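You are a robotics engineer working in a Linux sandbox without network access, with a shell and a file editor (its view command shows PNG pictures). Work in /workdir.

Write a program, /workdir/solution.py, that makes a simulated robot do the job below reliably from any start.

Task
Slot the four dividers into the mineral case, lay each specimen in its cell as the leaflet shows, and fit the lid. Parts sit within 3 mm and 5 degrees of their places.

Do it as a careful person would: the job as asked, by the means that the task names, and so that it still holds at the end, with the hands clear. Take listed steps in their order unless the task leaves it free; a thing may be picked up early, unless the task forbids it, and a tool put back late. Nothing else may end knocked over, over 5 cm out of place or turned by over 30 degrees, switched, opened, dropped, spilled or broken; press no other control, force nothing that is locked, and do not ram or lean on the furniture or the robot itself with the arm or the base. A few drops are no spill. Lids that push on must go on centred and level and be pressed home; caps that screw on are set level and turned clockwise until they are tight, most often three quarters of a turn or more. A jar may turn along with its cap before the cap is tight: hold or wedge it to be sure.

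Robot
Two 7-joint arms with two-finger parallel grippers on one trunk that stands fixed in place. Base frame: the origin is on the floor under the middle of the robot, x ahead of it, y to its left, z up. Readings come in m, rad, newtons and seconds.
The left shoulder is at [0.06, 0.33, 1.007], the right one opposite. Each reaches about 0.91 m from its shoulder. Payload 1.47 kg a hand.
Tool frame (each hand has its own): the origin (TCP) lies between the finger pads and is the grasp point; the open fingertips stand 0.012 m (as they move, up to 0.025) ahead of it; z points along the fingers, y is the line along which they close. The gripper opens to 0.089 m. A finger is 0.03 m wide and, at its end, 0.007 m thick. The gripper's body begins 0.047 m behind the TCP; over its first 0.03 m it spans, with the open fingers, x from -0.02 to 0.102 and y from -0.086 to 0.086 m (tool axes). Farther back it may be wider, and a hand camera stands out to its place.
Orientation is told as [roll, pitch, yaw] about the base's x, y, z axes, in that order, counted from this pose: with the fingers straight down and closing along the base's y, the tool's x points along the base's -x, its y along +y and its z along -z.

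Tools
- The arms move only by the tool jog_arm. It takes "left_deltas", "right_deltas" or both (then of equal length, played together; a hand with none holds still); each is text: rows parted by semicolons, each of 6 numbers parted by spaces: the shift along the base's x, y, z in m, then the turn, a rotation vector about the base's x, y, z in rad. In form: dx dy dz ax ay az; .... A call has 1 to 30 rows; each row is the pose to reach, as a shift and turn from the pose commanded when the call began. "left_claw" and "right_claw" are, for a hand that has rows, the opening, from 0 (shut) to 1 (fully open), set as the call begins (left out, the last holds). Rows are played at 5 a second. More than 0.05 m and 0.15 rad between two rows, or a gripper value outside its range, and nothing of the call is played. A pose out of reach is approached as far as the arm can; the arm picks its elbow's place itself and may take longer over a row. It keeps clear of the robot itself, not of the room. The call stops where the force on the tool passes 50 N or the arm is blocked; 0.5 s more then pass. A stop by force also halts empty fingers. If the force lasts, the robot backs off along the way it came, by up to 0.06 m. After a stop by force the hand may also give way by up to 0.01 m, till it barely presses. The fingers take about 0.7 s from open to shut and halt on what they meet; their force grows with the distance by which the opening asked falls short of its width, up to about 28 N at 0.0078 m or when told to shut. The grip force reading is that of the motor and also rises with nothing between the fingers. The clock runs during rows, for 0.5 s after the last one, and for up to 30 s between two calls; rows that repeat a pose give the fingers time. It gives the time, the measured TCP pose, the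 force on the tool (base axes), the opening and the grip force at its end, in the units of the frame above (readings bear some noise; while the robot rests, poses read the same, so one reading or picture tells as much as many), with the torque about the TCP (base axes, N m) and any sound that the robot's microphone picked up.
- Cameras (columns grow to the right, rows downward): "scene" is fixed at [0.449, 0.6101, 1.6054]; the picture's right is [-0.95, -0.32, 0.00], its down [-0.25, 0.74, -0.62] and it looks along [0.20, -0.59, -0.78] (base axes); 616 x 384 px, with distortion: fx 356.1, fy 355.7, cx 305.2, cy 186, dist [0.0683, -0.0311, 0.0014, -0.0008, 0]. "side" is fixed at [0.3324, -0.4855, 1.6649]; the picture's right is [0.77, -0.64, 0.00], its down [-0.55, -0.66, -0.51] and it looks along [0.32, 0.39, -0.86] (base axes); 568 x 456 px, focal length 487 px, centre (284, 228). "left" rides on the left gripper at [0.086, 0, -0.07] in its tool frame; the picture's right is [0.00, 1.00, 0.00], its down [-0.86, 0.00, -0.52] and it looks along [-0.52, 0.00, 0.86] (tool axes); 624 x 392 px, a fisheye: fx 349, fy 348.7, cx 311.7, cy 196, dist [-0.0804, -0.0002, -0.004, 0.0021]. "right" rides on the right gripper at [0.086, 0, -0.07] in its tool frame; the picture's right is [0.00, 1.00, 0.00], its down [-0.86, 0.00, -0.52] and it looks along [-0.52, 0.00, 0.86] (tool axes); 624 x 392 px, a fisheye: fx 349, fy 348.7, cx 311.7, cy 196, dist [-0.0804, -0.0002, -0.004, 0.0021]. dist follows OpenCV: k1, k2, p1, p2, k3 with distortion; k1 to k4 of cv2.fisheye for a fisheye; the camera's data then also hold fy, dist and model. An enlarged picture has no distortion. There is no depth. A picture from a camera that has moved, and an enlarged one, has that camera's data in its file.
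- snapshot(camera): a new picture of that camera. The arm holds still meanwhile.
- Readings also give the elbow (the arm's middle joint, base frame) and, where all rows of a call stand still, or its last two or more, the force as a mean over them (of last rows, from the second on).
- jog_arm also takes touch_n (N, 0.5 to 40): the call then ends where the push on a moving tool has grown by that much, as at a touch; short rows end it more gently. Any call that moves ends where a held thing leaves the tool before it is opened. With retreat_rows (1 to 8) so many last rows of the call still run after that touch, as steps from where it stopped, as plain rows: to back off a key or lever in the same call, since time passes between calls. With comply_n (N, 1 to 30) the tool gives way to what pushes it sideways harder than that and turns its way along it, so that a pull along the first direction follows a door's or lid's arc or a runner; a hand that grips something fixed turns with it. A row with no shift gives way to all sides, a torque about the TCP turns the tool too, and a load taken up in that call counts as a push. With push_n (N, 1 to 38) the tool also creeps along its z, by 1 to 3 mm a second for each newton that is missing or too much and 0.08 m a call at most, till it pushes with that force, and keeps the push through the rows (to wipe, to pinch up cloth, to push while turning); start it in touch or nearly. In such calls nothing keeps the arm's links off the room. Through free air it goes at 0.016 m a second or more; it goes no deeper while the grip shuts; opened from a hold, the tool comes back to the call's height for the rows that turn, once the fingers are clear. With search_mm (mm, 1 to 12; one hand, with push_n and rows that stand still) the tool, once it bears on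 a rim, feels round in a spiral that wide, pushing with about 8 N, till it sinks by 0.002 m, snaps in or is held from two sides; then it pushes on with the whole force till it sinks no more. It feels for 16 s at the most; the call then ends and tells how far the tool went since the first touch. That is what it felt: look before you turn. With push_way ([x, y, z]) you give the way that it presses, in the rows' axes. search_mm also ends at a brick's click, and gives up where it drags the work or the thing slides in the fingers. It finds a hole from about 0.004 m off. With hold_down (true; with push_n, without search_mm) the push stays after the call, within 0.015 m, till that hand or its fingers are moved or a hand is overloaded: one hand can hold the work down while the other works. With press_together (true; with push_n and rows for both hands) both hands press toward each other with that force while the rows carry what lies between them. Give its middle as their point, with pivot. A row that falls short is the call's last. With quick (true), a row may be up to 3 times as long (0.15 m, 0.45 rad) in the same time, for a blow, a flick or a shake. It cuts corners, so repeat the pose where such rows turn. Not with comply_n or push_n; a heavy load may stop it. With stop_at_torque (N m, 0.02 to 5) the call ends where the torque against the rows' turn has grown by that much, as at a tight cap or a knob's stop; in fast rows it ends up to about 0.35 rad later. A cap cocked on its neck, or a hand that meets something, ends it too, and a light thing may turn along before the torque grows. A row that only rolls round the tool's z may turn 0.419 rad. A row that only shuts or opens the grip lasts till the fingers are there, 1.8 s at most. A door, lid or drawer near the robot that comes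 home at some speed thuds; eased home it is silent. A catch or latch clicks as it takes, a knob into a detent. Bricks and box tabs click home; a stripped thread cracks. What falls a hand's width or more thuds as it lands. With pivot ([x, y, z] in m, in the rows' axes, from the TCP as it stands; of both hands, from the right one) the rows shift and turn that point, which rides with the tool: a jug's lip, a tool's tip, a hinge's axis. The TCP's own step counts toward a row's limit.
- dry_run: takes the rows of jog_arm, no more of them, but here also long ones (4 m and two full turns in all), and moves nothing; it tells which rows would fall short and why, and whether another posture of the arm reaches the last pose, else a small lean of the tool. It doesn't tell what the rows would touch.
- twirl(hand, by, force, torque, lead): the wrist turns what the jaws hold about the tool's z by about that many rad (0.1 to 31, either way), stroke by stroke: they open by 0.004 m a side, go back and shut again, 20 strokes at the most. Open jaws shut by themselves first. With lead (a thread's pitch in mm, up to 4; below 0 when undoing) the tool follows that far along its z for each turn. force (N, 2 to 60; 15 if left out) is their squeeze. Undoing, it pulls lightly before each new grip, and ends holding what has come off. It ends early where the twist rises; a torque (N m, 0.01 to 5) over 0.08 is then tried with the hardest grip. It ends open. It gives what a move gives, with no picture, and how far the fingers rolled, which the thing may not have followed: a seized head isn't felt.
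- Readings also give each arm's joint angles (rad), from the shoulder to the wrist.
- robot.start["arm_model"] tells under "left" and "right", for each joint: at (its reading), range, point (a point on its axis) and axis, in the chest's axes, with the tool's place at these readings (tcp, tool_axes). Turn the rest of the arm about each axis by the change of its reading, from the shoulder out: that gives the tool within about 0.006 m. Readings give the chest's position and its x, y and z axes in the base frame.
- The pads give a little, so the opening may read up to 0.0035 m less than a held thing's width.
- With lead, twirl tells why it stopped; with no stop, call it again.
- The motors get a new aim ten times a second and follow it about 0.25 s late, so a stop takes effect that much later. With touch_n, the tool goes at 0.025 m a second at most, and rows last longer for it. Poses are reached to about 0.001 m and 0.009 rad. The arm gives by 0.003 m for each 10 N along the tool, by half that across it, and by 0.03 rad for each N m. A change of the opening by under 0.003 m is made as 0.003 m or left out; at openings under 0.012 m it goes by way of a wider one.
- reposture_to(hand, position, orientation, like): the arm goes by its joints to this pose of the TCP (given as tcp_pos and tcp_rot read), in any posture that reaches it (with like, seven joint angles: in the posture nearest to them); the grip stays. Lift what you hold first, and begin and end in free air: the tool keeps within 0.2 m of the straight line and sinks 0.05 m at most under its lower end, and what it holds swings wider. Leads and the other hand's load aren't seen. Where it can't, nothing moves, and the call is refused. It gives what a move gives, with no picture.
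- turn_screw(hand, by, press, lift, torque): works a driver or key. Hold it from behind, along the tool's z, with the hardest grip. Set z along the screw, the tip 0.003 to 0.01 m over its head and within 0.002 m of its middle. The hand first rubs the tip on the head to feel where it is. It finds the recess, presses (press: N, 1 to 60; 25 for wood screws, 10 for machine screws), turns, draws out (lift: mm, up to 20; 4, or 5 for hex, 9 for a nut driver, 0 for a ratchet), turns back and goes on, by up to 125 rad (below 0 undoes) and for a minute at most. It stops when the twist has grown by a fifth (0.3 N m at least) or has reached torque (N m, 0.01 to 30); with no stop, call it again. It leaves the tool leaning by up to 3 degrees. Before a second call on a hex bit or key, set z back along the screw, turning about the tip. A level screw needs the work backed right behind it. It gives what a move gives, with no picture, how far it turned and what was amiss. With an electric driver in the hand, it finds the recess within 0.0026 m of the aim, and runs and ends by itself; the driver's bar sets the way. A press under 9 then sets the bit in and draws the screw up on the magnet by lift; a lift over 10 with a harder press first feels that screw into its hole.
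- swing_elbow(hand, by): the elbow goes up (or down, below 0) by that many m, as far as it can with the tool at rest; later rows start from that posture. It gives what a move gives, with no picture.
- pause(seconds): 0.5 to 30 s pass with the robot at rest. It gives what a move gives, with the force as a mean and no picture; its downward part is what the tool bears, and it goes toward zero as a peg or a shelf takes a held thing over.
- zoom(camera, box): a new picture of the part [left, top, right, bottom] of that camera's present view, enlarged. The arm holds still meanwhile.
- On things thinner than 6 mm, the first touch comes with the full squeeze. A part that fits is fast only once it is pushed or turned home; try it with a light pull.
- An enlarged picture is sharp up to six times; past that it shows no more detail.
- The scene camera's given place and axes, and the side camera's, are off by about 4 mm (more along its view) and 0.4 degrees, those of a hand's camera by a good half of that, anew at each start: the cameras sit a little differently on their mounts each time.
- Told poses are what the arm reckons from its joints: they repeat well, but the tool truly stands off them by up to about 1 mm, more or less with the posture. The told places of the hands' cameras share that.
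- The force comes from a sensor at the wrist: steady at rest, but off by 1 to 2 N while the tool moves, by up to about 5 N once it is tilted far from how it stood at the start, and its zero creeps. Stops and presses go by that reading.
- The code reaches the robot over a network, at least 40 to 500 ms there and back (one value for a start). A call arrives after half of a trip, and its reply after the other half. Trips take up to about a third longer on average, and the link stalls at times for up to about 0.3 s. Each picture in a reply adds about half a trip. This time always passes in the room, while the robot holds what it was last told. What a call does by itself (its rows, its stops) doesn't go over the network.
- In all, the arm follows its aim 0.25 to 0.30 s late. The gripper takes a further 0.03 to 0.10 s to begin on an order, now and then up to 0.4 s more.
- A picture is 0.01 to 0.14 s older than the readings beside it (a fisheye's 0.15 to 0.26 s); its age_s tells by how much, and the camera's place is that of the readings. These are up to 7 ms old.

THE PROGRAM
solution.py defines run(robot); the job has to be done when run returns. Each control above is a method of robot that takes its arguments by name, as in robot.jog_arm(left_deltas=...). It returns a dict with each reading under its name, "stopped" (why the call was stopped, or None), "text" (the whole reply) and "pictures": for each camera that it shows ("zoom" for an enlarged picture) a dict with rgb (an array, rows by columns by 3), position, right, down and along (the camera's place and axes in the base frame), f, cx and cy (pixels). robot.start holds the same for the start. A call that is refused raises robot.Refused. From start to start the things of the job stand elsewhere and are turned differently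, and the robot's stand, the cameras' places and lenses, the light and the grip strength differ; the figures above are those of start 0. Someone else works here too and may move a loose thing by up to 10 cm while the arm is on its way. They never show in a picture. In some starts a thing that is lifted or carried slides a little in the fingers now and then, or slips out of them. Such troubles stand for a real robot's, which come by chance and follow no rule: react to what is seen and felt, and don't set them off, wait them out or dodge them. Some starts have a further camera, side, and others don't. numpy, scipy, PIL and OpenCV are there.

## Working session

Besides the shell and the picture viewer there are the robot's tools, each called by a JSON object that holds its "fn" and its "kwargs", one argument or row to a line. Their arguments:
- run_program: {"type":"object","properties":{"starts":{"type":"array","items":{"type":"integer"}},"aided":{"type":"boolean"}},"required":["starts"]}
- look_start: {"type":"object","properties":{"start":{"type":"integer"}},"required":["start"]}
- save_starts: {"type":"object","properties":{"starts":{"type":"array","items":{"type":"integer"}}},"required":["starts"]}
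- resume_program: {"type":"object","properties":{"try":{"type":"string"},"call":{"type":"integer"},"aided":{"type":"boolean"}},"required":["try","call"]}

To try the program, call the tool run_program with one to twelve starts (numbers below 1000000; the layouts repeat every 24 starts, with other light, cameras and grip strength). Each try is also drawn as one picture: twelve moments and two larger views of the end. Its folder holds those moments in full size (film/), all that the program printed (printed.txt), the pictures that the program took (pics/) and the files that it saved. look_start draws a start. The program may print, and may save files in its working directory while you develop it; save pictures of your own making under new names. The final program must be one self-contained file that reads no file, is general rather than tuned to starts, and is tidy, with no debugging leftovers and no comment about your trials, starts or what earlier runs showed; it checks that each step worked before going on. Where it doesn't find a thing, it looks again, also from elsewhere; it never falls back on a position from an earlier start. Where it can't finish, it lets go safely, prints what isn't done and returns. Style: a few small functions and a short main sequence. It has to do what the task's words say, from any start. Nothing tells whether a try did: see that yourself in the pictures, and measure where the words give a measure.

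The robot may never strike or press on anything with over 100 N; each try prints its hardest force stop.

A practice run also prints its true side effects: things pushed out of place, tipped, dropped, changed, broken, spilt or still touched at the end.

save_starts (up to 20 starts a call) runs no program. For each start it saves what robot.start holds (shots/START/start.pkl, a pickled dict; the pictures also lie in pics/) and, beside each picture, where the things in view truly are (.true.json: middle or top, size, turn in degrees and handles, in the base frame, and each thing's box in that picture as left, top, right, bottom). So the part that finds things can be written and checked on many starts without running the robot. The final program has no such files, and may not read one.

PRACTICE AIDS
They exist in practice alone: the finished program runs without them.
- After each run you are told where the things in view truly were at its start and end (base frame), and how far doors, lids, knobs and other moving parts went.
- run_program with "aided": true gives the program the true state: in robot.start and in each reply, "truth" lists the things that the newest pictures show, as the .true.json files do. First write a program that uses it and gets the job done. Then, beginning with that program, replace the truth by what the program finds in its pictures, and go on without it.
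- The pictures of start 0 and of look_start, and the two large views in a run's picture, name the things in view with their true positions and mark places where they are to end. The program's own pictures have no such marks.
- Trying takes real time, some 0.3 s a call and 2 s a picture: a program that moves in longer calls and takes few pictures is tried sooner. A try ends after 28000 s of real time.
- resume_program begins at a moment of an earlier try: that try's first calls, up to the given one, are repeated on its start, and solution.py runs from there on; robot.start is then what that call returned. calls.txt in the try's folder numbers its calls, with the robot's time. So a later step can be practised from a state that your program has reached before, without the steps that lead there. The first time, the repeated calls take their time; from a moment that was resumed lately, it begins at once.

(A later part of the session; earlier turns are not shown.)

```bash
cd /workdir; cat src/kit.py
```

```text
# ---------------------------------------------------------------- the parts

Grips = namedtuple("Grips", "take hold width cost")  # tool poses on a part: as it is taken and once it is held


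def pinch(heading, pitch, tips, width):
    """Tool poses, turned and pitched about the closing line, with the middle of the fingertips at these points."""
    return pose(tips, np.outer(heading, UP)) @ pose(turn=np.outer(-pitch, (0, 1, 0))) @ DOWN @ pose(-tip(width) * UP)


def presses(handle, start, shares):
    """Tool poses on a part at which the lowest edge of the shut fingertips lies on top of this piece of it."""
    heading, x, y, *aside = between(shares, (-3.3, 3.3), *[(-0.6, 0.6)] * 2, *[(-0.006, 0.006)] * 2)
    corners = put(start, handle)
    T = tool_pose(corners.mean(0) * (1, 1, 0) + np.c_[(*aside, corners[:, 2].max() + 0 * x)], heading, np.c_[x, y])
    holds = inv(start) @ T @ pose(np.tanh(10 * T[:, 2, :3]) * (0.015, 0.007, tip(0)))
    return Grips(holds, holds, 0 * x, 20 * (x ** 2 + y ** 2) + 200 * norm(aside, axis=0) + 500 * (corners[:, 2].min() - BOARD))


class Part:
    """A rigid thing: its convex solids, what shows of it, its places in the case and where it was last seen."""
    yaws = np.radians(np.arange(-90, 90, 3))
    distance, zenith, span = 0.26, 0.45, 0.34  # how it is looked at
    slack = (0.01, 0.01, 0.01, 0.05, 0.05, 0.05)
    reaches = (0.012, 0.006, 0.003, 0.0015, 0.001)
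    proof, glimpse = 0.55, 0.44               # the share of its outline that has to be seen: from all round, from one side
    leeway = np.zeros(6)                      # how far beside its place it may be set
    play = np.ones(3)                         # the axes along which it can lie beside its place
    easy = 20                                 # the cost of a move up to which no better one is sought
    taps = 10                                 # how often it is lowered onto its place before it is looked at again
    pose = None

    def bodies(self):
        return [] if self.pose is None else [put(self.pose, corners) for corners in self.solids]

    def screens(self):
        """The solids that hide what is behind them."""
        return self.bodies()

    def footprint(self, T, margin):
        """Points all over the area that it takes up when turned so, a little above what it would lie on."""
        low, high = self.solids[0].min(0), self.solids[0].max(0)
        return box(high - low + margin, (high + low) / 2, 0.015) @ T[:3, :3].T * (1, 1, 0) + 0.009 * UP

    def guesses(self, views):
        return [self.pose]

    def stances(self, up):
        """The directions in it that may point up when it is next set down, given the one that does now."""
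        return [UP, up]

    def probe(self, tries, left):
        """How far aside to lower it after so many tries that ended so high: along a spiral."""
        return put(pose(turn=2.4 * tries * UP), (0.0006 * np.sqrt(tries), 0, 0))

    def handles(self):
        """The pieces on which it can be pressed to draw it along."""
        return self.solids[-1:]

    def best(self, views, guesses, slack, marks):
        """The pose that explains the views best, and how well; the first guess is the likeliest."""
        fits = [fit(views, T, marks, slack, reaches) for T in guesses for reaches in (self.reaches, self.reaches[2:])]
        return fits[np.argmax([support + 0.05 * (index == 0) for index, (_, support) in enumerate(fits)])]

    def measure(self, views, guesses=None):
        return self.best(views, guesses or self.guesses(views), self.slack, self.marks)

    def refine(self, views, slack):
        """The pose within this slack of the last one that explains the views, and how well."""
        return fit(views, self.pose, self.marks, slack, self.reaches[1:])


class Board(Part):
    """The craft board, with the table, the leaflet behind it and the bench on its right."""
    name, colours, height = "board", ["board"], 0.0
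    stencils = [ring((0.32, 0.78), 0.012, 1) + ring((0.344, 0.804), 0.012, -1)]
    yaws = np.radians(np.arange(-30, 31, 2))
    slack = (0.02, 0.02, 0.001, 0.001, 0.001, 0.05)
    marks = [(box((0.32, 0.78, 0.008), (0, 0, -0.004)), -3 * WARM)]
    solids = [marks[0][0], box((2, 2, 0.01), (0, 0, -0.013)), box((0.8, 0.4, 0.18), (0.28, -0.78, 0.08)),
              np.r_[box((0.2, 1.1, 0), (0.29, 0, 0)), box((0.05, 0.5, 0), (0.37, 0, 0.28))]]
    area = box((0.39, 1.1, 0.01), (-0.01, 0, 0))

    def screens(self):
        return []


class Case(Part):
    name, colours, height = "case", PALE, 0.0
    labels = {name: box((0.0141, 0.0238, 0.0001), (x + 0.0003, y, 0.009))
              for name, (x, y) in zip(SPECIMENS, product((0.06, 0, -0.06), (0.068, 0, -0.068)))}
    stencils = [ring((0.176, 0.2), 0.03, 1) + ring((0.206, 0.23), 0.015, -1)]
    slack = (0.01, 0.01, 0.008, 0.02, 0.02, 0.05)
    solids = frame((0.198, 0.222, RIM), 0.011, (0, 0, RIM / 2)) + [box((0.198, 0.222, FLOOR), (0, 0, FLOOR / 2))]

    def __init__(self):
        self.signs = {"walls": (box((0.198, 0.222, RIM), (0, 0, RIM / 2)), WARM)}
        self.marks = self.signs.values()
        for name, corners in self.labels.items():
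            self.show(name, corners)

    def show(self, name, corners):
        """Use what stands out from the lining by its hue as a mark: first its label, later its specimen."""
        hue = np.log(np.add(COLOURS[name], 12) / np.add(COLOURS["lining"], 12)) @ (np.eye(3) - 1 / 3)
        if norm(hue) > 0.2:
            self.signs[name] = (corners, 5 * hue / (hue @ hue))

    def screens(self):
        return self.bodies()[:-1]

    def guesses(self, views):
        return [self.pose @ pose(turn=turn * UP) for turn in (0, np.pi)]


class Divider(Part):
    colours, height = PALE, 0.012
    slack = (0.01, 0.01, 0.01, 0.3, 0.1, 0.05)
    slide = (0.01, 0.0002, 0.01, 0.002, 0.1, 0.001)  # how it may shift in the fingers
    zenith, release, elbowroom, play = 0.65, 0.012, 0.01, (0, 1, 1)
    lead, press, taps = 0.022, 6.0, 12       # the depth of its guides and the force to seat it

    def __init__(self, name, length, middle, yaw):
        self.name, self.length = name, length
        self.places = pose((*middle, FLOOR + self.height), (yaw * UP, (yaw + np.pi) * UP))
        self.solids, self.ridges = [box((length, 0.004, 0.024))], box((length, 0.004, 0.024), step=0.012)
        self.marks = [(self.solids[0], None)]
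        self.notches = [(side * 0.034, 0, 0.007) if length > 0.2 else (side * 0.03, 0, -0.007) for side in (-1, 1)]
        thirds = [[((length / 3, width), (along, across), weight) for width, across, weight in
                   ((0.006, 0, 0.8), (0.024, 0, 0.3), (0.004, -0.02, -0.55), (0.004, 0.02, -0.55))]
                  for along in (-length / 3, 0, length / 3)]
        ends = [[((length, 0.006), (0, 0), 0.5), ((0.01, 0.006), (side * (length / 2 - 0.006), 0), 0.5),
                 ((0.01, 0.006), (side * (length / 2 + 0.008), 0), -0.5)] for side in (-1, 1)]
        self.stencils = thirds + ends

    def shading(self, T, eye):
        """The long faces that show to an eye: the upper one is brighter than all round it, a side is yellower."""
        size, sight = np.ptp(self.solids[0], axis=0), put(inv(T), eye)[1:] / norm(eye - T[:3, 3])
        for normal, width in zip(np.eye(3)[1:] * np.sign(sight)[:, None], abs(sight) * (0.024, 0.004)):
            tint, least = (BRIGHT, 0.001) if T[2, :3] @ normal > 0.7 else (YELLOW, 0.004)
            if width > least:
                yield box(size * (normal == 0), normal * size / 2), tint

    def guesses(self, views):
        """The last pose, and poses near it, standing or fallen, that are pale and lie along lines in the views."""
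        rails, core = box((self.length, 0.004, 0.024), step=(0.018, 1, 1)), box((self.length, 0, 0.016), step=(0.03, 1, 1))
        gaps = [np.where(view.free, 1 - np.exp(-view.line_gaps(self.pose[:3, 3]) / 0.003), 0.5) for view in views]
        pale = [sum(map(likeness(view.rgb[::3, ::3]).get, PALE)) for view in views]
        level = pose([*self.pose[:2, 3], BOARD], np.arctan2(self.pose[1, 0], self.pose[0, 0]) * UP)

        def poses(shares, scope):
            *at, yaw, pitch, roll = between(shares, *np.outer((1, 1, 0, 7, 3, 0), (-scope, scope))
                                            + [(0, 0), (0, 0), (-0.006, 0.055), (0, 0), (0, 0), (-2, 2)])
            return level @ pose(np.transpose(at), Rotation.from_euler("ZYX", np.c_[yaw, pitch, roll]).as_rotvec())

        def cost(T):
            return sum(np.average(sample(gap, view.pixels(put(T, rails)), 0.5), 1,
                                  (put(inv(T), view.camera[None, :3, 3]) * rails > 0)[..., 1:].any(2))
                       - sample(like, view.pixels(put(T, core)) / 3, 0.5).mean(1) / 2
                       for view, gap, like in zip(views, gaps, pale))
        return [self.pose] + [poses(search(lambda shares: cost(poses(shares, scope)), 6), scope)[0]
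                              for scope in np.linspace(0.015, 0.085, 8)]

    def notching(self, view, T):
        """How much its colour is broken where it has its notches in this pose."""
        facing = (0, 0.002 * np.sign(put(inv(T), view.camera[:3, 3])[1]), 0)
        colour, seen = view.colours(view.pixels(put(T, [box((0.02, 0, 0), notch, 0.001) + facing for notch in self.notches])))
        level = np.log(colour + 12)
        return (norm(level - np.median(level, 1, keepdims=True), axis=2) * seen).max(1).min()

    def measure(self, views, guesses=None):
        return self.best(views, guesses or self.guesses(views), self.slack, self.shading)

    def best(self, views, *how):
        """The best pose, turned over if the notches show on the other edge."""
        T, support = super().best(views, *how)
        both = T @ pose(turn=[(0, 0, 0), (np.pi, 0, 0)])
        return max(both, key=lambda T: np.mean([self.notching(view, T) for view in views]) + 0.1 * T[2, 2]), support

    def stances(self, up):
        """One that has fallen stays so, and one that stands on its head is toppled."""
        flat = np.sign(up) * (0, 1, 0)
        return [UP if up[2] > 0.55 else flat if up[2] > -0.55 else 0.5 * flat - 0.8 * UP]

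    def probe(self, tries, left):
        """To and fro: lengthwise while it lands on the rim, and sideways once it lands on its guides."""
        return (-1) ** tries * np.ceil(tries / 2) * np.array((0.0012, 0, 0) if left > 0.0265 else (0, 0.0008, 0))

    def handles(self):
        return [box((0.03, 0.004, 0.024), (side * 0.07, 0, 0)) for side in (-1, 1)]

    def grips(self, start, shares):
        if abs(start[2, 2]) < 0.55:
            return self.edge_grips(pose(turn=(-np.sign(start[2, 1]) * np.pi / 2, 0, 0)), shares)
        return self.face_grips(pose(turn=(np.pi * (start[2, 2] < 0), 0, 0)), shares)

    def face_grips(self, upright, shares):
        """Pinches on its faces. A leaning hand tips the divider, which its holder allows by 0.12 rad."""
        side, pitch, lean, along, height = between(shares, (0, 1), (-0.25, 0.6), (-0.4, 0.4), (-0.012, 0.012), (-0.009, 0.004))
        height += 0.015 * abs(np.sin(pitch))
        holds = pinch(np.pi * side.round(), pitch, np.c_[along, 0 * along, height], 0.004)
        middle = height / 2 + 0.006
        pivot = np.outer(middle - (middle + 0.012) * 0.12 / np.maximum(abs(lean), 0.12), UP)
        takes = pose(pivot, np.outer(lean, (1, 0, 0))) @ pose(-pivot) @ holds
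        costs = 12 * abs(lean) + 30 * abs(along) + 100 * abs(height + 0.006 - 0.02 * abs(lean)) + abs(pitch - 0.25)
        return Grips(upright @ takes, upright @ holds, 0.004 + 0 * pitch, costs + 1e3 * (height > 0.006))

    def edge_grips(self, flat, shares):
        """Pinches across its edges as it lies flat, far enough from its middle to leave that free."""
        side, pitch, lean, along, depth = between(shares, (0, 1), (-0.4, 0.4), (-0.09, 0.09), (-0.025, 0.025), (0.002, 0.007))
        height = 0.015 * abs(np.sin(pitch)) + 0.012 * abs(lean) - depth
        holds = flat @ pinch(np.pi * side.round(), pitch, np.c_[along + 0.052 * np.sign(along), 0 * along, height], 0.024)
        takes = flat @ pose(turn=np.outer(lean, (1, 0, 0))) @ inv(flat) @ holds
        costs = 40 * abs(lean) + 30 * abs(along) + 20 * abs(pitch) + 4e5 * (0.007 - depth) ** 2
        return Grips(takes, holds, 0.024 + 0 * pitch, costs)

    def holders(self):
        """The blocks on the board between which it stands at first."""
        return [put(self.pose, box((0.024, 0.022, 0.008), (side * (self.length / 2 - 0.028), 0, -0.008)))
                for side in (-1, 1)]


class Lid(Part):
    name, colours, height = "lid", ["frame"], 0.013
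    places = pose((0, 0, RIM + 0.007), (0 * UP, np.pi * UP))
    stencils = [ring((0.198, 0.222), 0.02, 1) + ring((0.158, 0.182), 0.01, -0.5) + ring((0.218, 0.242), 0.01, -0.5)]
    slack = (0.01, 0.01, 0.01, 0.1, 0.1, 0.05)
    slide = (0.003, 0.003, 0.003, 0.05, 0.05, 0.05)
    release, elbowroom = 0.012, 0.0
    lead, press, glimpse = 0.003, 15.0, 0.38
    solids = [box((0.198, 0.222, 0.013), (0, 0, -0.0065)), box((0.02, 0.02, 0.02), (0, 0, 0.01))]
    ridges = box((0.198, 0.222, 0), (0, 0, -0.013), 0.02)
    marks = [(box((0.198, 0.222, 0.008), (0, 0, -0.004)), WARM), (box((0.1594, 0.1834, 0)), -WARM)]

    def screens(self):
        bars = frame((0.198, 0.222, 0.013), 0.02, (0, 0, -0.0065))
        return [] if self.pose is None else [put(self.pose, corners) for corners in bars + self.solids[1:]]

    def guesses(self, views):
        return [nudge(self.pose, rise * UP, turn * UP) for rise in (0, 0.035) for turn in (0, np.pi / 2)]

    def grips(self, start, shares):
        """Pinches on its knob."""
        heading, pitch = between(shares, (-np.pi, np.pi), (-0.2, 0.6))
        ahead = 0.007 * np.tan(pitch)
        tips = np.c_[ahead * np.cos(heading), ahead * np.sin(heading), 0.002 + 0.015 * abs(np.sin(pitch))]
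        holds = pinch(heading, pitch, tips, 0.02)
        return Grips(holds, holds, 0.0215 + 0 * pitch, abs(pitch))


class Specimen(Part):
    height, yaws = 0.0105, [0.0]
    distance, span = 0.19, 0.1
    stencils = [[((0.028, 0.028), (0, 0), 1), side] for side in ring((0.06, 0.06), 0.008, -4)]
    slack = (0.004, 0.004, 0.004, 0.15, 0.15, 0.2)
    reaches, proof = (0.003, 0.002, 0.001, 0.0007, 0.0005), 0.5
    slide = (0.003, 0.003, 0.003, 0.15, 0.15, 0.15)
    release, elbowroom = 0.0025, 0.04
    lead, easy, leeway = -1, 4, (0.0015, 0.0015, 0, 0.05, 0.05, 0.03)
    turns = np.r_[Rotation.from_rotvec(np.outer(np.arange(0, 6.28, 0.05), UP)).as_matrix(),
                  Rotation.random(30000, random_state=1).as_matrix()]

    def __init__(self, name, case):
        self.name, self.colours, self.case = name, [name], case
        self.places = pose([case.labels[name].mean(0) * (1, 1, 0) + (0.0027, 0, FLOOR + self.height)])
        self.solids = [np.array([corner.split(",") for corner in SPECIMENS[name].split()], float) / 1e4]
        self.marks = [(self.solids[0], None)]
        ends = np.unique(np.sort(ConvexHull(self.solids[0]).simplices[:, [0, 1, 1, 2, 2, 0]].reshape(-1, 2)), axis=0)
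        self.ridges = np.r_[self.solids[0], np.vstack(np.array([(1, 3), (2, 2), (3, 1)]) / 4 @ self.solids[0][ends])]

    def screens(self):
        return []

    def stances(self, up):
        """Upright, or so near it that it falls upright, or on a firm face on the way there, or else as it lies."""
        ups = -faces(self.solids[0])[:, :3]
        rocked = -(put(pose(turn=box((0.18, 0.18, 0.18), step=0.1)), ups) @ self.solids[0].T).min(2)
        firm = [face for face in ups[rocked.argmin(0) == len(rocked) // 2] if up[2] + 0.1 < face[2] < 0.9]
        near = [(0.9 * UP + 0.43 * up * (1, 1, 0) / norm(up[:2]))] if up[2] < 0.6 else []
        return [stance for stance in [UP, *near, *sorted(firm, key=lambda face: -face[2]), up] if stance @ up > 0.05]

    def middle(self, views):
        """The point near its last place about which all views show most of its colour."""
        shifts, scores = box((0.08, 0.08, 0.03), step=0.002)[None], []
        for view in views:
            like = cv2.GaussianBlur(likeness(view.rgb[::4, ::4])[self.name], (0, 0), 0.0018 * view.scale(self.pose[:3, 3]))
            scores.append(sample(like, view.pixels(self.pose[:3, 3] + shifts) / 4))
        return self.pose[:3, 3] + shifts[0, np.argmax(np.mean(np.sqrt(scores), 0) - 2 * norm(shifts, axis=2))]

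    def silhouette(self, view, middle):
        """The planes that touch the specimen's outline about its middle, where that is not hidden or on its label."""
        grid = np.dstack(np.meshgrid(np.arange(-90, 91), np.arange(-90, 91))) * 0.0003
        pixels = view.pixels(middle) + grid * view.scale(middle)
        colour, seen = view.colours(pixels)
        radius, level = norm(grid, axis=2), np.log(colour + 12)
        labels = np.uint8(np.select([radius < 0.005, ~seen, radius < 0.014, radius < 0.025], [1, 0, 3, 2]))
        grey = level.mean(2, keepdims=True)
        cv2.grabCut(np.uint8(np.clip(128 + 45 * (grey - 4.5) + 170 * (level - grey), 0, 255)), labels, None,
                    np.zeros((1, 65)), np.zeros((1, 65)), 3, cv2.GC_INIT_WITH_MASK)
        inside = cv2.morphologyEx(labels & 1, cv2.MORPH_OPEN, cv2.getStructuringElement(cv2.MORPH_ELLIPSE, (7, 7)))
        blobs = cv2.connectedComponents(inside)[1]
        blob, normals = blobs == blobs[90, 90], pose(turn=np.outer(np.arange(0, 6.28, 0.2), UP))[:, :2, 0]
        outmost = (pixels[blob] @ normals.T).argmax(0)
        _, plain = view.past([put(self.case.pose, self.case.labels[self.name])]).colours(pixels)
        shown = cv2.erode(np.uint8(plain), np.ones((7, 7)))[blob][outmost] > 0
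        return view.tangents(pixels[blob][outmost], normals)[shown]

    def guesses(self, views):
        """The last pose, then upright turns and all others, by how well they fill its silhouettes, which may lack a glossy rim."""
        yield self.pose
        middle = self.middle(views)
        planes = np.vstack([self.silhouette(view, middle) for view in views])
        if len(planes) < 10:
            return
        across, offset = planes[:, :3], planes[:, 3] - planes[:, :3] @ middle
        gaps = offset - np.vstack([(across @ turns @ self.solids[0].T).max(2) for turns in np.array_split(self.turns, 20)])
        shifts, squares = np.zeros((len(gaps), 3)), (across[:, :, None] * across[:, None]).reshape(-1, 9)
        for spread in (0.003, 0.0015, 0.001, 0.0004):
            misses = gaps - shifts @ across.T
            strictness = np.where(misses < 0, 0.1, 1)
            matches = 1 / (1 + strictness * (misses / spread) ** 2)
            weights = strictness * matches
            shifts = np.linalg.solve((weights @ squares).reshape(-1, 3, 3) + 0.02 * np.eye(3), (weights * gaps @ across)[..., None])[..., 0]
        scores = matches.mean(1) + (self.turns[:, 2, 2] > 0.9999)
        for _ in range(250):
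            best = scores.argmax()
            scores[(self.turns * self.turns[best]).sum((1, 2)) > 1 + 2 * np.cos(0.3)] = -1
            yield pose(middle + shifts[best], Rotation.from_matrix(self.turns[best]).as_rotvec())

    def measure(self, views, guesses=None):
        fits = (fit(views, T, self.marks, self.slack, self.reaches) for T in guesses or self.guesses(views))
        return next((found for found in fits if found[1] > self.proof), (self.pose, 0))

    def grips(self, start, shares):
        """Grips from all sides, best where the pads meet it well behind their tips, at places opposite each other."""
        heading, pitch, roll, aside, depth = between(shares, (-3.3, 3.3), (-0.6, 1.05), (-0.45, 0.45), (-0.009, 0.009), (0, 0.014))
        turns = pose(turn=turn_of(inv(start))) @ pinch(heading, pitch, (0, 0, 0), 0) @ pose(turn=np.outer(roll, (1, 0, 0)))
        points = self.ridges @ turns[:, :3, :3]
        across, padded = points[..., 1], points[..., 2] < depth[:, None] - 0.004
        weights = [(padded * np.exp(side * across / 0.0003))[..., None] for side in (-1, 1)]
        near, far = [(weight * points).sum(1) / weight.sum(1) for weight in weights]
        width, turns[:, :3, 3] = np.ptp(across, axis=1), 0
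        holds = turns @ pose(np.c_[(near + far)[:, 0] / 2 + aside, across.max(1) - width / 2, depth - tip(width)])
        lowest = put(holds, np.concatenate(fingers(width), 1))[..., 2].min(1) + self.height
        missed = width - np.ptp(padded * across, axis=1)
        costs = (norm((far - near)[:, ::2], axis=1) / 0.008) ** 2 + (missed / 0.0007) ** 2 + 40 * abs(aside)
        return Grips(holds, holds, width, costs + 800 * np.maximum(0.002 - lowest, 0) * (start[2, 2] > 0.7))
```

```bash
cd /workdir; cat src/job.py
```

```text
# ---------------------------------------------------------------- the job

Move = namedtuple("Move", "cost arm goal take hold width opening")
NO_MOVE = Move(np.inf, *[None] * 6)


def crowding(T, widths, spare, solids):
    """The cost of tool poses at which the hand comes close to the solids, as it holds a part or is open by so much more."""
    shut = backed(T, tip(widths) - tip(widths + spare))
    gaps = np.minimum(clearance(hand(shut, widths), solids), clearance(hand(T, widths + spare), solids))
    return 0.3 * (np.maximum(0.003 - gaps, 0) / 0.001) ** 2 + HOPELESS * (gaps < -0.0013)


class Job:
    """The robot's two arms and what they know of the things on the table."""

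    def __init__(self, robot):
        self.arms = [Arm(robot, "left"), Arm(robot, "right")]
        self.board, self.case, self.lid = Board(), Case(), Lid()
        self.dividers = [Divider("far long divider", 0.207, (0.03, 0), np.pi / 2),
                         Divider("near long divider", 0.207, (-0.03, 0), np.pi / 2),
                         Divider("left short divider", 0.183, (0, 0.034), 0),
                         Divider("right short divider", 0.183, (0, -0.034), 0)]
        self.specimens = [Specimen(name, self.case) for name in SPECIMENS]
        self.things = [self.case, self.lid, *self.dividers, *self.specimens]
        self.holders, self.done, self.sweeps, self.misses = [], set(), 0, 0
        self.anchor, self.case_known = np.eye(4), False  # the case's last sure pose, and whether that still holds

    def other(self, arm):
        return self.arms[arm is self.arms[0]]

    def use(self, arm):
        """Get the other arm out of this one's way, unless it holds something."""
        if not self.other(arm).load:
            self.other(arm).park()
        return arm

    def busy(self, but=None):
        """The solids of an arm that holds something."""
        return [body for arm in self.arms if arm.load and arm is not but for body in arm.bodies()]

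    def solids(self, but=None):
        return [body for thing in [self.board, *self.things] if thing is not but for body in thing.bodies()] + self.holders

    def upon(self, part, views, alone=False):
        """The views without what hides a part, or without all other things; nothing lies over the lid."""
        screens = [body for thing in self.things if part not in (thing, self.lid) for body in thing.screens()]
        return [view.past(screens, None if alone else np.vstack(part.bodies())) for view in views]

    def inside(self, T):
        return T is not None and (abs(inv(self.anchor) @ T)[:3, 3] < (0.1, 0.11, 0.07)).all()

    # finding things

    def sweep(self):
        """Look down on the whole table, from other places each time."""
        views, shift = [], (0, 0.06, -0.06)[self.sweeps % 3]
        self.sweeps += 1
        for arm in sorted(self.arms, key=lambda arm: arm.parked):
            for y in (0.46, 0.26, 0.07)[::1 if arm.parked else -1]:
                point = np.array([0.645 + shift, (y + shift / 2) * arm.sign, BOARD])
                T = tool_pose(point, -8 * shift * arm.sign, (0.42 + 2 * max(shift, 0), 0))
                self.use(arm).travel(arm.facing(T, point, 0.36), width=OPEN)
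                views.append(arm.look(point, 1.0))
        return views

    def spot(self, part, chart, near=None, wrong=()):
        """Give a part the pose at which the chart shows it best, rather near its last one and not under other things."""
        twins = [body for thing in self.dividers if thing is not part and part in self.dividers for body in thing.bodies()]
        others = [body for thing in self.things if thing is not part for body in thing.bodies()]
        chance = chart.under([put(self.board.pose, self.board.area)]) * (1 - 0.6 * chart.under(others))
        if near is not None:
            chance /= 1 + (norm(chart.cells - near[:3, 3], axis=2) / 0.3) ** 2
        part.pose = chart.find(part, chance * (1 - chart.under([*twins, *wrong])))

    def survey(self):
        """Find roughly where everything lies."""
        views = self.sweep()
        chart = Chart(views)
        self.board.pose = chart.find(self.board, 1)
        self.board.pose, _ = self.board.measure(self.upon(self.board, views))
        for thing in self.things:
            self.spot(thing, chart)
        self.holders = [block for divider in self.dividers if divider.pose is not None for block in divider.holders()]

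    def nearest(self, part):
        """The arm that is to look at a part; for the case, either will do."""
        return min(self.arms, key=lambda arm: norm(part.pose[:3, 3] - arm.shoulder) + 0.15 * self.inside(part.pose) * arm.parked)

    def views(self, part, arm, count=3):
        """Look at a part from all round."""
        point, views = part.pose[:3, 3], []
        sides = np.arctan2(part.pose[1, 0], part.pose[0, 0]) + np.pi * (0.5 + (2 * np.arange(count) + self.misses) / count)
        poses = [arm.vantage(point, part.distance, side, part.zenith, self.solids()) for side in sides]
        poses.sort(key=lambda T: wrap(attitude(T)[0] - arm.bearing(point)), reverse=arm.sign * arm.joints[6] > 0)
        for T in poses:
            self.use(arm).travel(T, width=OPEN)
            views.append(arm.look(point, part.span))
        return views

    def measure(self, part):
        """Measure a part near where it was last seen, and the case if it lies in it; tells whether it is there."""
        if part.pose is None:
            return False
        arm = self.nearest(part)
        views = self.views(part, arm)
        if part is not self.case and self.inside(part.pose):
            self.follow_case(arm)
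        last, (part.pose, _) = part.pose, part.measure(self.upon(part, views, part in self.dividers))
        part.pose, support = part.measure(self.upon(part, views), [part.pose])
        if support < part.proof:
            part.pose, self.misses = last, self.misses + 1
        elif part is self.case:
            self.settle(part.pose)
        return support >= part.proof

    def settle(self, T):
        """Note a new pose of the case; what lies in it goes along."""
        T = pose([*T[:2, 3], BOARD], yaw_of(T) * UP)
        for thing in self.things:
            if self.inside(thing.pose):
                thing.pose = T @ inv(self.anchor) @ thing.pose
        self.case.pose, self.anchor, self.case_known = T, T, True

    def follow_case(self, arm):
        """Bring the case's pose up to date from where an arm stands; gives the views."""
        views = [arm.look(), arm.look(self.case.pose[:3, 3], 0.34)]
        T, support = self.case.refine(self.upon(self.case, views), (0.003, 0.003, 0.0003, 0.001, 0.001, 0.01))
        self.case_known = support > 0.4
        if self.case_known:
            self.settle(T)
        return views

    def locate(self, part):
        """Measure a part, and search the table for it if it is not where it was."""
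        for _ in range(4):
            if self.measure(part):
                return True
            if part is not self.case and not self.case_known and self.locate(self.case):
                continue
            last, chart, wrong = part.pose, Chart(self.sweep()), []
            for near in (last, None):
                self.spot(part, chart, near, wrong)
                if self.measure(part):
                    return True
                wrong += part.bodies()
            part.pose = last
        return False

    def review(self, part):
        """Locate a part, and the case too if its pose is in doubt; tells whether both are known."""
        return self.locate(part) and (self.case_known or self.locate(self.case))

    def calibrate(self, arm):
        """Find how the camera truly sits on the hand, from views of the case that have to agree."""
        if self.case.pose is None:
            return False
        fits = [(view.camera, *self.case.measure([view])) for view in self.upon(self.case, self.views(self.case, arm, 5))]
        fits = [(camera, T) for camera, T, support in fits if support > 0.7]
        if len(fits) < 4:
            return False
        corners, start = box((0.15, 0.15, 0)), pose([*fits[0][1][:2, 3], BOARD], yaw_of(fits[0][1]) * UP)

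        def misses(x):
            level = put(start @ pose([*x[6:8], 0], x[8] * UP), corners)
            seen = [put(camera @ pose(x[:3], x[3:6]) @ inv(camera) @ T, corners) - level for camera, T in fits]
            return np.r_[np.ravel(seen), 0.2 * x[:6]]
        x = least_squares(misses, np.zeros(9)).x
        if misses(x).std() < 0.001:
            arm.mount = arm.mount @ pose(x[:3], x[3:6])
            self.settle(start @ pose([*x[6:8], 0], x[8] * UP))
        return misses(x).std() < 0.001

    def prepare(self):
        """Get to know the table and both cameras; tells whether that worked."""
        self.survey()
        return all(self.calibrate(arm) or self.locate(self.case) and self.calibrate(arm)
                   for arm in sorted(self.arms, key=lambda arm: arm.parked))

    # choosing how to move a part

    def judge(self, part, start, goal, arm, kind, shares):
        """The moves from one pose of a part to another that these shares stand for, with their costs."""
        grips, solids = kind(start, shares), self.solids(part)
        first, last, spare = start @ grips.take, goal @ grips.hold, 0.003 + 0.013 * shares[:, -1]
        room = np.min([arm.room(nudge(backed(T, back), rise * UP))
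                       for T in (first, last) for back, rise in ((0, 0), (0, 0.06), (0.05, 0.04))], axis=0)
        costs = grips.cost + 60 * np.maximum(0.015 - room, 0) + 0.005 / spare + 0.2 * arm.parked
        costs += 0.1 * norm(turn_of(goal @ inv(start)))
        costs += sum(2 * (1 + T[:, 2, 2]) + 5 * T[:, 2, 1] ** 2 for T in (first, last)) + (room < 0.002) * 1e3 * (1 - room)
        able = costs < 1e3
        costs[able] += crowding(first[able], grips.width[able], spare[able], solids + self.busy())
        costs[able] += crowding(last[able], grips.width[able], part.release, solids)
        return Move(costs, arm, goal, grips.take, grips.hold, grips.width, grips.width + spare)

    def plan(self, part, start, goals, arms=None, kind=None):
        """The best way for one of the free arms to bring a part from a pose to one of the goals."""
        moves, kind = [], kind or part.grips
        for arm, goal in product(arms or [arm for arm in self.arms if not arm.load], goals):
            best = search(lambda shares: self.judge(part, start, goal, arm, kind, shares).cost, 6)
            cost, _, _, *grip = self.judge(part, start, goal, arm, kind, best)
            moves.append(Move(cost[0], arm, goal, *(value[0] for value in grip)))
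        return min(moves, key=lambda move: move.cost)

    def offer(self, part, start):
        """The best way to hold up a fallen divider by its edges, so that the other hand can take it by its faces."""
        point = (self.board.pose[0, 3] - 0.05, 0, 0.87)
        return min((self.plan(part, start, pose(point, (arm.sign * np.pi / 4, 0, 0)) @ pose(turn=(0 * UP, np.pi * UP)), [arm])
                    for arm in self.arms), key=lambda move: move.cost)

    def onward(self, part, start):
        """The best move from a pose toward a part's place."""
        if isinstance(part, Divider) and abs(start[2, 2]) < 0.55:
            return self.offer(part, start)
        return self.plan(part, start, self.case.pose @ part.places)

    def rests(self, part, turn, near):
        """A few free places on the board for a part that is turned so, near a point."""
        spots, depth = put(self.board.pose, box((0.26, 0.7, 0), step=0.02)), put(turn, part.solids[0])[:, 2].min()
        spots = spots[np.argsort(norm(spots - near, axis=1))]
        free = clearance(spots[:, None] + part.footprint(turn, part.elbowroom), self.solids(part)) > 0.008
        return [nudge(turn, spot - depth * UP) for spot in spots[free][RANDOM.integers(4):36:12]]

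    def route(self, part):
        """The next move for a part: toward its place, or else to a rest."""
        direct = self.onward(part, part.pose)
        return direct if direct.cost < part.easy or self.busy() else self.detour(part, direct)

    def detour(self, part, direct=NO_MOVE):
        """A move to a rest from where a part's place is easier to reach, or else the direct one, or one to any rest."""
        choice, turned, up = direct, pose(turn=turn_of(part.pose)), part.pose[2, :3]
        aloft = nudge(turned, (0.55, part.pose[1, 3], 0.85))
        if direct.cost > HOPELESS and self.plan(part, part.pose, [aloft]).cost > HOPELESS:
            return direct
        for stance, share in product(part.stances(up), (1, 0.5, 0)):
            turn = nudge(turned, turn=Rotation.align_vectors(UP, put(turned, stance))[0].as_rotvec())
            turn = nudge(turn, turn=share * min(wrap(yaw_of(self.case.pose @ part.places) - yaw_of(turn)), key=abs) * UP)
            for rest in self.rests(part, turn, (0.5, 0, 0)):
                move = self.plan(part, part.pose, [rest])
                if move.cost < min(direct.cost - 1, 20):
                    if up[2] + 0.1 < stance[2] < 1 or self.onward(part, rest).cost < min(direct.cost - 1.5, 20):
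                        return move
                    if direct.cost < 2 * part.easy:
                        return direct
                    if choice.cost > HOPELESS:
                        choice = move
        return choice

    def aim(self, arm, goal):
        """The tool pose that sets the held part on a goal, or a little beside it where that frees the fingers."""
        part, solids = arm.load, self.solids(arm.load)

        def poses(shares):
            offsets = (2 * shares - 1) * part.leeway
            return goal @ pose(offsets[:, :3], offsets[:, 3:]) @ inv(arm.grip)

        def cost(shares):
            T = poses(shares)
            return 12 * norm(shares - 0.5, axis=1) ** 2 + crowding(T, arm.width, part.release, solids) + HOPELESS * (arm.room(T) < -0.003)
        best = search(cost, 6, 200)
        return poses(best)[0] if cost(best)[0] < HOPELESS else None

    # moving a part

    def take(self, part, move):
        """Grip a part, on the table or in the other hand; tells whether it is held."""
        arm, giver = self.use(move.arm), self.other(move.arm)
        if not arm.travel(backed(part.pose @ move.take, 0.1 if giver.load else 0.05), width=move.opening):
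            return False
        if not giver.load:
            views = self.upon(part, [arm.look(part.pose[:3, 3], part.span)])
            T, support = part.refine(views, (0.002, 0.002, 0.0005, 0.005, 0.005, 0.02))
            if support < part.glimpse:
                return False
            part.pose = T
        goal = part.pose @ move.take
        arm.move(backed(goal, 0.04))
        if arm.feel(goal, 3.0, 0.003) < 0.003 or arm.feel(goal, 3.0) < 0.003:
            arm.open_to(0)
            if -0.002 < arm.width - move.width < 0.0015:
                slip = inv(arm.pose) @ goal
                arm.load, arm.grip = part, pose(slip[:3, 3] * (1, 0, 1), turn_of(slip) * (0, 1, 0)) @ inv(move.hold)
        if not arm.load:
            arm.let_go(move.opening - arm.width)
        if giver.load:
            giver.open_to(0)
        if giver.load and arm.load:
            giver.let_go(0.016, 0.1)
        return arm.load is not None

    def spotter(self, arm):
        """A view of a held divider from the other hand, set right by the case; its own hand sees only its edge."""
        eye, point = self.other(arm), arm.load.pose[:3, 3] - 0.02 * UP
        azimuth = -eye.sign * (0.4 + abs(arm.load.pose[0, 0]))
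        eye.travel(eye.vantage(point, 0.4, azimuth, 0.85, self.solids() + self.busy()), width=OPEN)
        view = eye.look(point, 0.3).past(arm.bodies()[:-1], point[None])
        T, support = self.case.refine(self.upon(self.case, [view]), (0.003, 0.003, 0.003, 0.002, 0.002, 0.004))
        if support > 0.5:
            view.camera = self.case.pose @ inv(T) @ view.camera
        return view

    def sight(self, arm):
        """Measure the case under a hand and how its part lies in the fingers; tells whether both were seen."""
        part, views = arm.load, self.follow_case(arm)
        if not self.case_known:
            return False
        if part is not self.lid:
            views = [self.spotter(arm) if isinstance(part, Divider) else arm.look(part.pose[:3, 3], 0.07)]
        slides = [pose(drop * UP, (0, tilt, 0)) for drop in (0, 0.003, 0.006) for tilt in sorted(0.03 * np.arange(-4, 5), key=abs)]
        T, support = part.best(self.upon(part, views), arm.pose @ np.array(slides) @ arm.grip, part.slide, part.marks)
        if support > part.glimpse:
            part.pose, arm.grip = T, inv(arm.pose) @ T
        return support > part.glimpse

    def lower(self, arm, end, seating):
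        """Lower the held part by touch and let it go. Where it catches, it is tried round where it has sunk deepest."""
        part, deepest, tries = arm.load, np.inf, 0
        for _ in range(part.taps if seating else 1):
            aside = nudge(end, part.pose[:3, :3] @ part.probe(tries, deepest) * (1, 1, 0))
            if not (arm.load and arm.move(arm.over(aside, RIM + 0.004))):
                return
            left, tries = arm.feel(nudge(aside, -0.003 * UP), 2.0) - 0.003, tries + 1
            if left < deepest - 0.002:
                end, deepest, tries = aside, left, 1
            if arm.load and seating and left < part.lead:
                left = arm.feel(nudge(aside, -0.008 * UP), part.press, 0.001) - 0.008
            if left < (max(0.0025, part.lead / 3) if seating else 0.01) or not arm.load:
                arm.let_go(part.release, snug=seating and part in self.specimens)

    def lay(self, arm, goal):
        """Carry the held part to a goal and set it down there; tells whether it is out of the hand."""
        seating, place = self.inside(goal), inv(self.case.pose) @ goal
        for _ in range(3 if seating else 2):
            end = self.aim(arm, self.case.pose @ place) if arm.load else None
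            if end is None:
                break
            self.use(arm).move(arm.over(arm.aim), arm.over(end))
            if arm.load and seating:
                end = self.aim(arm, self.case.pose @ place) if self.sight(arm) else None
            if end is None or not arm.load:
                break
            self.lower(arm, end, seating)
        return not arm.load

    def put_down(self, arm, home=None):
        """Free a hand of its part: back where it lay, or on a free place, or else right where it is."""
        goals = [] if home is None or self.inside(home) or home[2, 3] > 0.85 else [home]
        if not any(self.lay(arm, goal) for goal in goals + self.rests(arm.load, pose(turn=turn_of(arm.load.pose)), arm.pose[:3, 3] - (0.1, 0, 0))):
            arm.feel(nudge(arm.aim, (BOARD - arm.aim[2, 3]) * UP), 2.0)
            arm.let_go(0.01)

    def carry(self, part, move):
        """Make a move; a part that is to change hands stays held. Where it can't be taken, its neighbours are measured."""
        arm, home = move.arm, part.pose
        if self.take(part, move):
            if move.goal[2, 3] > 0.85:
                arm.travel(move.goal @ inv(arm.grip))
            elif not self.lay(arm, move.goal):
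                self.put_down(arm, home)
        elif not self.busy():
            for other in self.specimens:
                if other is not part and other.pose is not None and apart(other.pose, home)[0] < 0.075:
                    self.measure(other)

    def tow(self, part):
        """Where a part can best be slid for more room and easier reach: its poses after a shift and after a turn."""
        slides, low = RANDOM.uniform(-1, 1, (2000, 3)) ** 3 * (0.12, 0.12, 0.7), part.bodies()[0][:, 2].min() + 0.003
        walls = [solid for solid in self.solids(part) if solid[:, 2].max() > low]
        ways = np.array([nudge(part.pose, min(stage, 1) * slides * (1, 1, 0), max(stage - 1, 0) * slides * UP)
                         for stage in np.linspace(0, 2, 21)])
        rubbing = np.array([-clearance(put(T, part.ridges)[:, :, None], walls, 0).sum(1) for T in ways])
        stops, grips = ways[10::10, rubbing.max(0) < 1.5 * rubbing[0] + 0.004], part.grips(part.pose, RANDOM.random((300, 6)))
        takes = stops[1, :, None] @ grips.take[np.argsort(grips.cost)[:100]]
        room = clearance(takes[..., None, :3, 3] * (1, 1, 0) + low * UP, walls, 0.035)
        reach = np.max([arm.room(takes) for arm in self.arms], axis=0).clip(max=0.03)
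        return stops[:, np.argmax((room + reach).max(1) - 0.03 * norm(stops[1, :, :2, 3] - (0.65, 0), axis=1))]

    def centring(self, part):
        """The pose of a specimen once it is slid to the middle of the cell in which it lies."""
        shifts = [(self.case.pose @ other.places[0] - part.pose)[:3, 3] * (1, 1, 0) for other in self.specimens]
        return nudge(part.pose, [min(shifts, key=norm)])

    def rake(self, part):
        """Press lightly on a part that can't be gripped where it lies, and draw it along."""
        stops = self.centring(part) if part in self.specimens and self.inside(part.pose) else self.tow(part)
        move = min((self.plan(part, part.pose, stops[-1:], kind=partial(presses, handle)) for handle in part.handles()),
                   key=lambda move: move.cost)
        arm, start = move.arm, part.pose @ move.take
        if move.cost < HOPELESS and self.use(arm).travel(nudge(start, 0.02 * UP), width=0):
            if any(arm.feel(nudge(start, -0.025 * UP), 2.5) < 0.03 for _ in range(4)):
                for step in stops @ inv([part.pose, *stops[:-1]]):
                    arm.jog(blend(arm.aim, step @ arm.aim, np.linspace(0, 1, 30)), push_n=5, push_way=[0, 0, -1], touch_n=10)
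            arm.move(nudge(arm.aim, 0.05 * UP), pace=0.2)
            part.pose = blend(part.pose, move.goal, 0.6)

    def in_place(self, part, share):
        """Whether a part is where it belongs, within this share of the tolerance; it can't lie too low."""
        for goal in self.case.pose @ part.places:
            off = inv(goal) @ part.pose
            off[2, 3] = max(off[2, 3], 0)
            shift, corner = off[:3, 3] * part.play, (put(off, part.solids[0]) - part.solids[0]) * part.play
            if max(norm(shift) / 0.003, norm(turn_of(off)) / np.radians(5), norm(corner, axis=1).max() / 0.004) < share:
                return True
        return False

    def seat(self, part):
        """Note that a part is in its place. A divider's slots leave it no play, and a specimen covers its label."""
        self.done.add(part)
        if part in self.dividers:
            part.pose = min(self.case.pose @ part.places, key=lambda T: apart(T, part.pose)[1])
        if part in self.specimens:
            self.case.show(part.name, put(inv(self.case.pose), part.bodies()[0]))

    def install(self, part):
        """Bring a part to its place and see that it is there."""
        for attempt in range(12):
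            if not (self.busy() or self.review(part)):
                return False
            if self.in_place(part, 0.85 if attempt < 6 else 1.0):
                self.seat(part)
                return True
            move = self.route(part)
            if move.cost < (HOPELESS if attempt % 2 else 25):
                self.carry(part, move)
            elif self.busy():
                self.put_down(self.other(move.arm))
            else:
                self.rake(part)
        self.free_hands()
        return False

    def inspect(self):
        """Look again at all that has been put in its place."""
        for part in [part for part in self.things if part in self.done]:
            self.done.remove(part)
            if any(self.review(part) and self.in_place(part, 1.0) for _ in range(2)):
                self.seat(part)

    def unstack(self):
        """Take loose dividers out of the case from the top down; the short ones go too if a long one has to."""
        long, short = self.dividers[:2], self.dividers[2:]
        if not self.done.issuperset(long):
            self.done.difference_update(short)
        for _ in range(10):
            loose = [part for part in self.dividers if part not in self.done and self.inside(part.pose)]
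            loose = [part for part in loose if self.locate(part) and self.inside(part.pose)]
            for part in sorted(loose, key=lambda part: -part.pose[2, 3] - 0.008 * (part in short)):
                move = self.detour(part)
                if move.cost < HOPELESS:
                    self.carry(part, move)
                    break
            else:
                return

    def fill(self):
        """Put in the dividers and then the specimens, until a look over them all finds nothing amiss."""
        for _ in range(4):
            if all(self.install(part) for part in self.dividers if part not in self.done):
                for part in [part for part in self.specimens if part not in self.done]:
                    self.install(part)
            self.inspect()
            if self.done.issuperset(self.dividers + self.specimens):
                return True
            self.unstack()
        return False

    def free_hands(self):
        for arm in self.arms:
            if arm.load:
                self.put_down(arm)

    def finish(self):
        """Free both hands and take them away from the table."""
        self.free_hands()
        for arm in self.arms:
            arm.park()


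def run(robot):
    job = Job(robot)
    try:
        if job.prepare() and job.fill():
            job.install(job.lid)
    except robot.Refused as refusal:
        print("The robot refused a call:", refusal)
    job.finish()
    missing = [part.name for part in [*job.dividers, *job.specimens, job.lid] if part not in job.done]
    print("Not in place: " + ", ".join(missing) if missing else "The case is fitted, filled and closed.")
```

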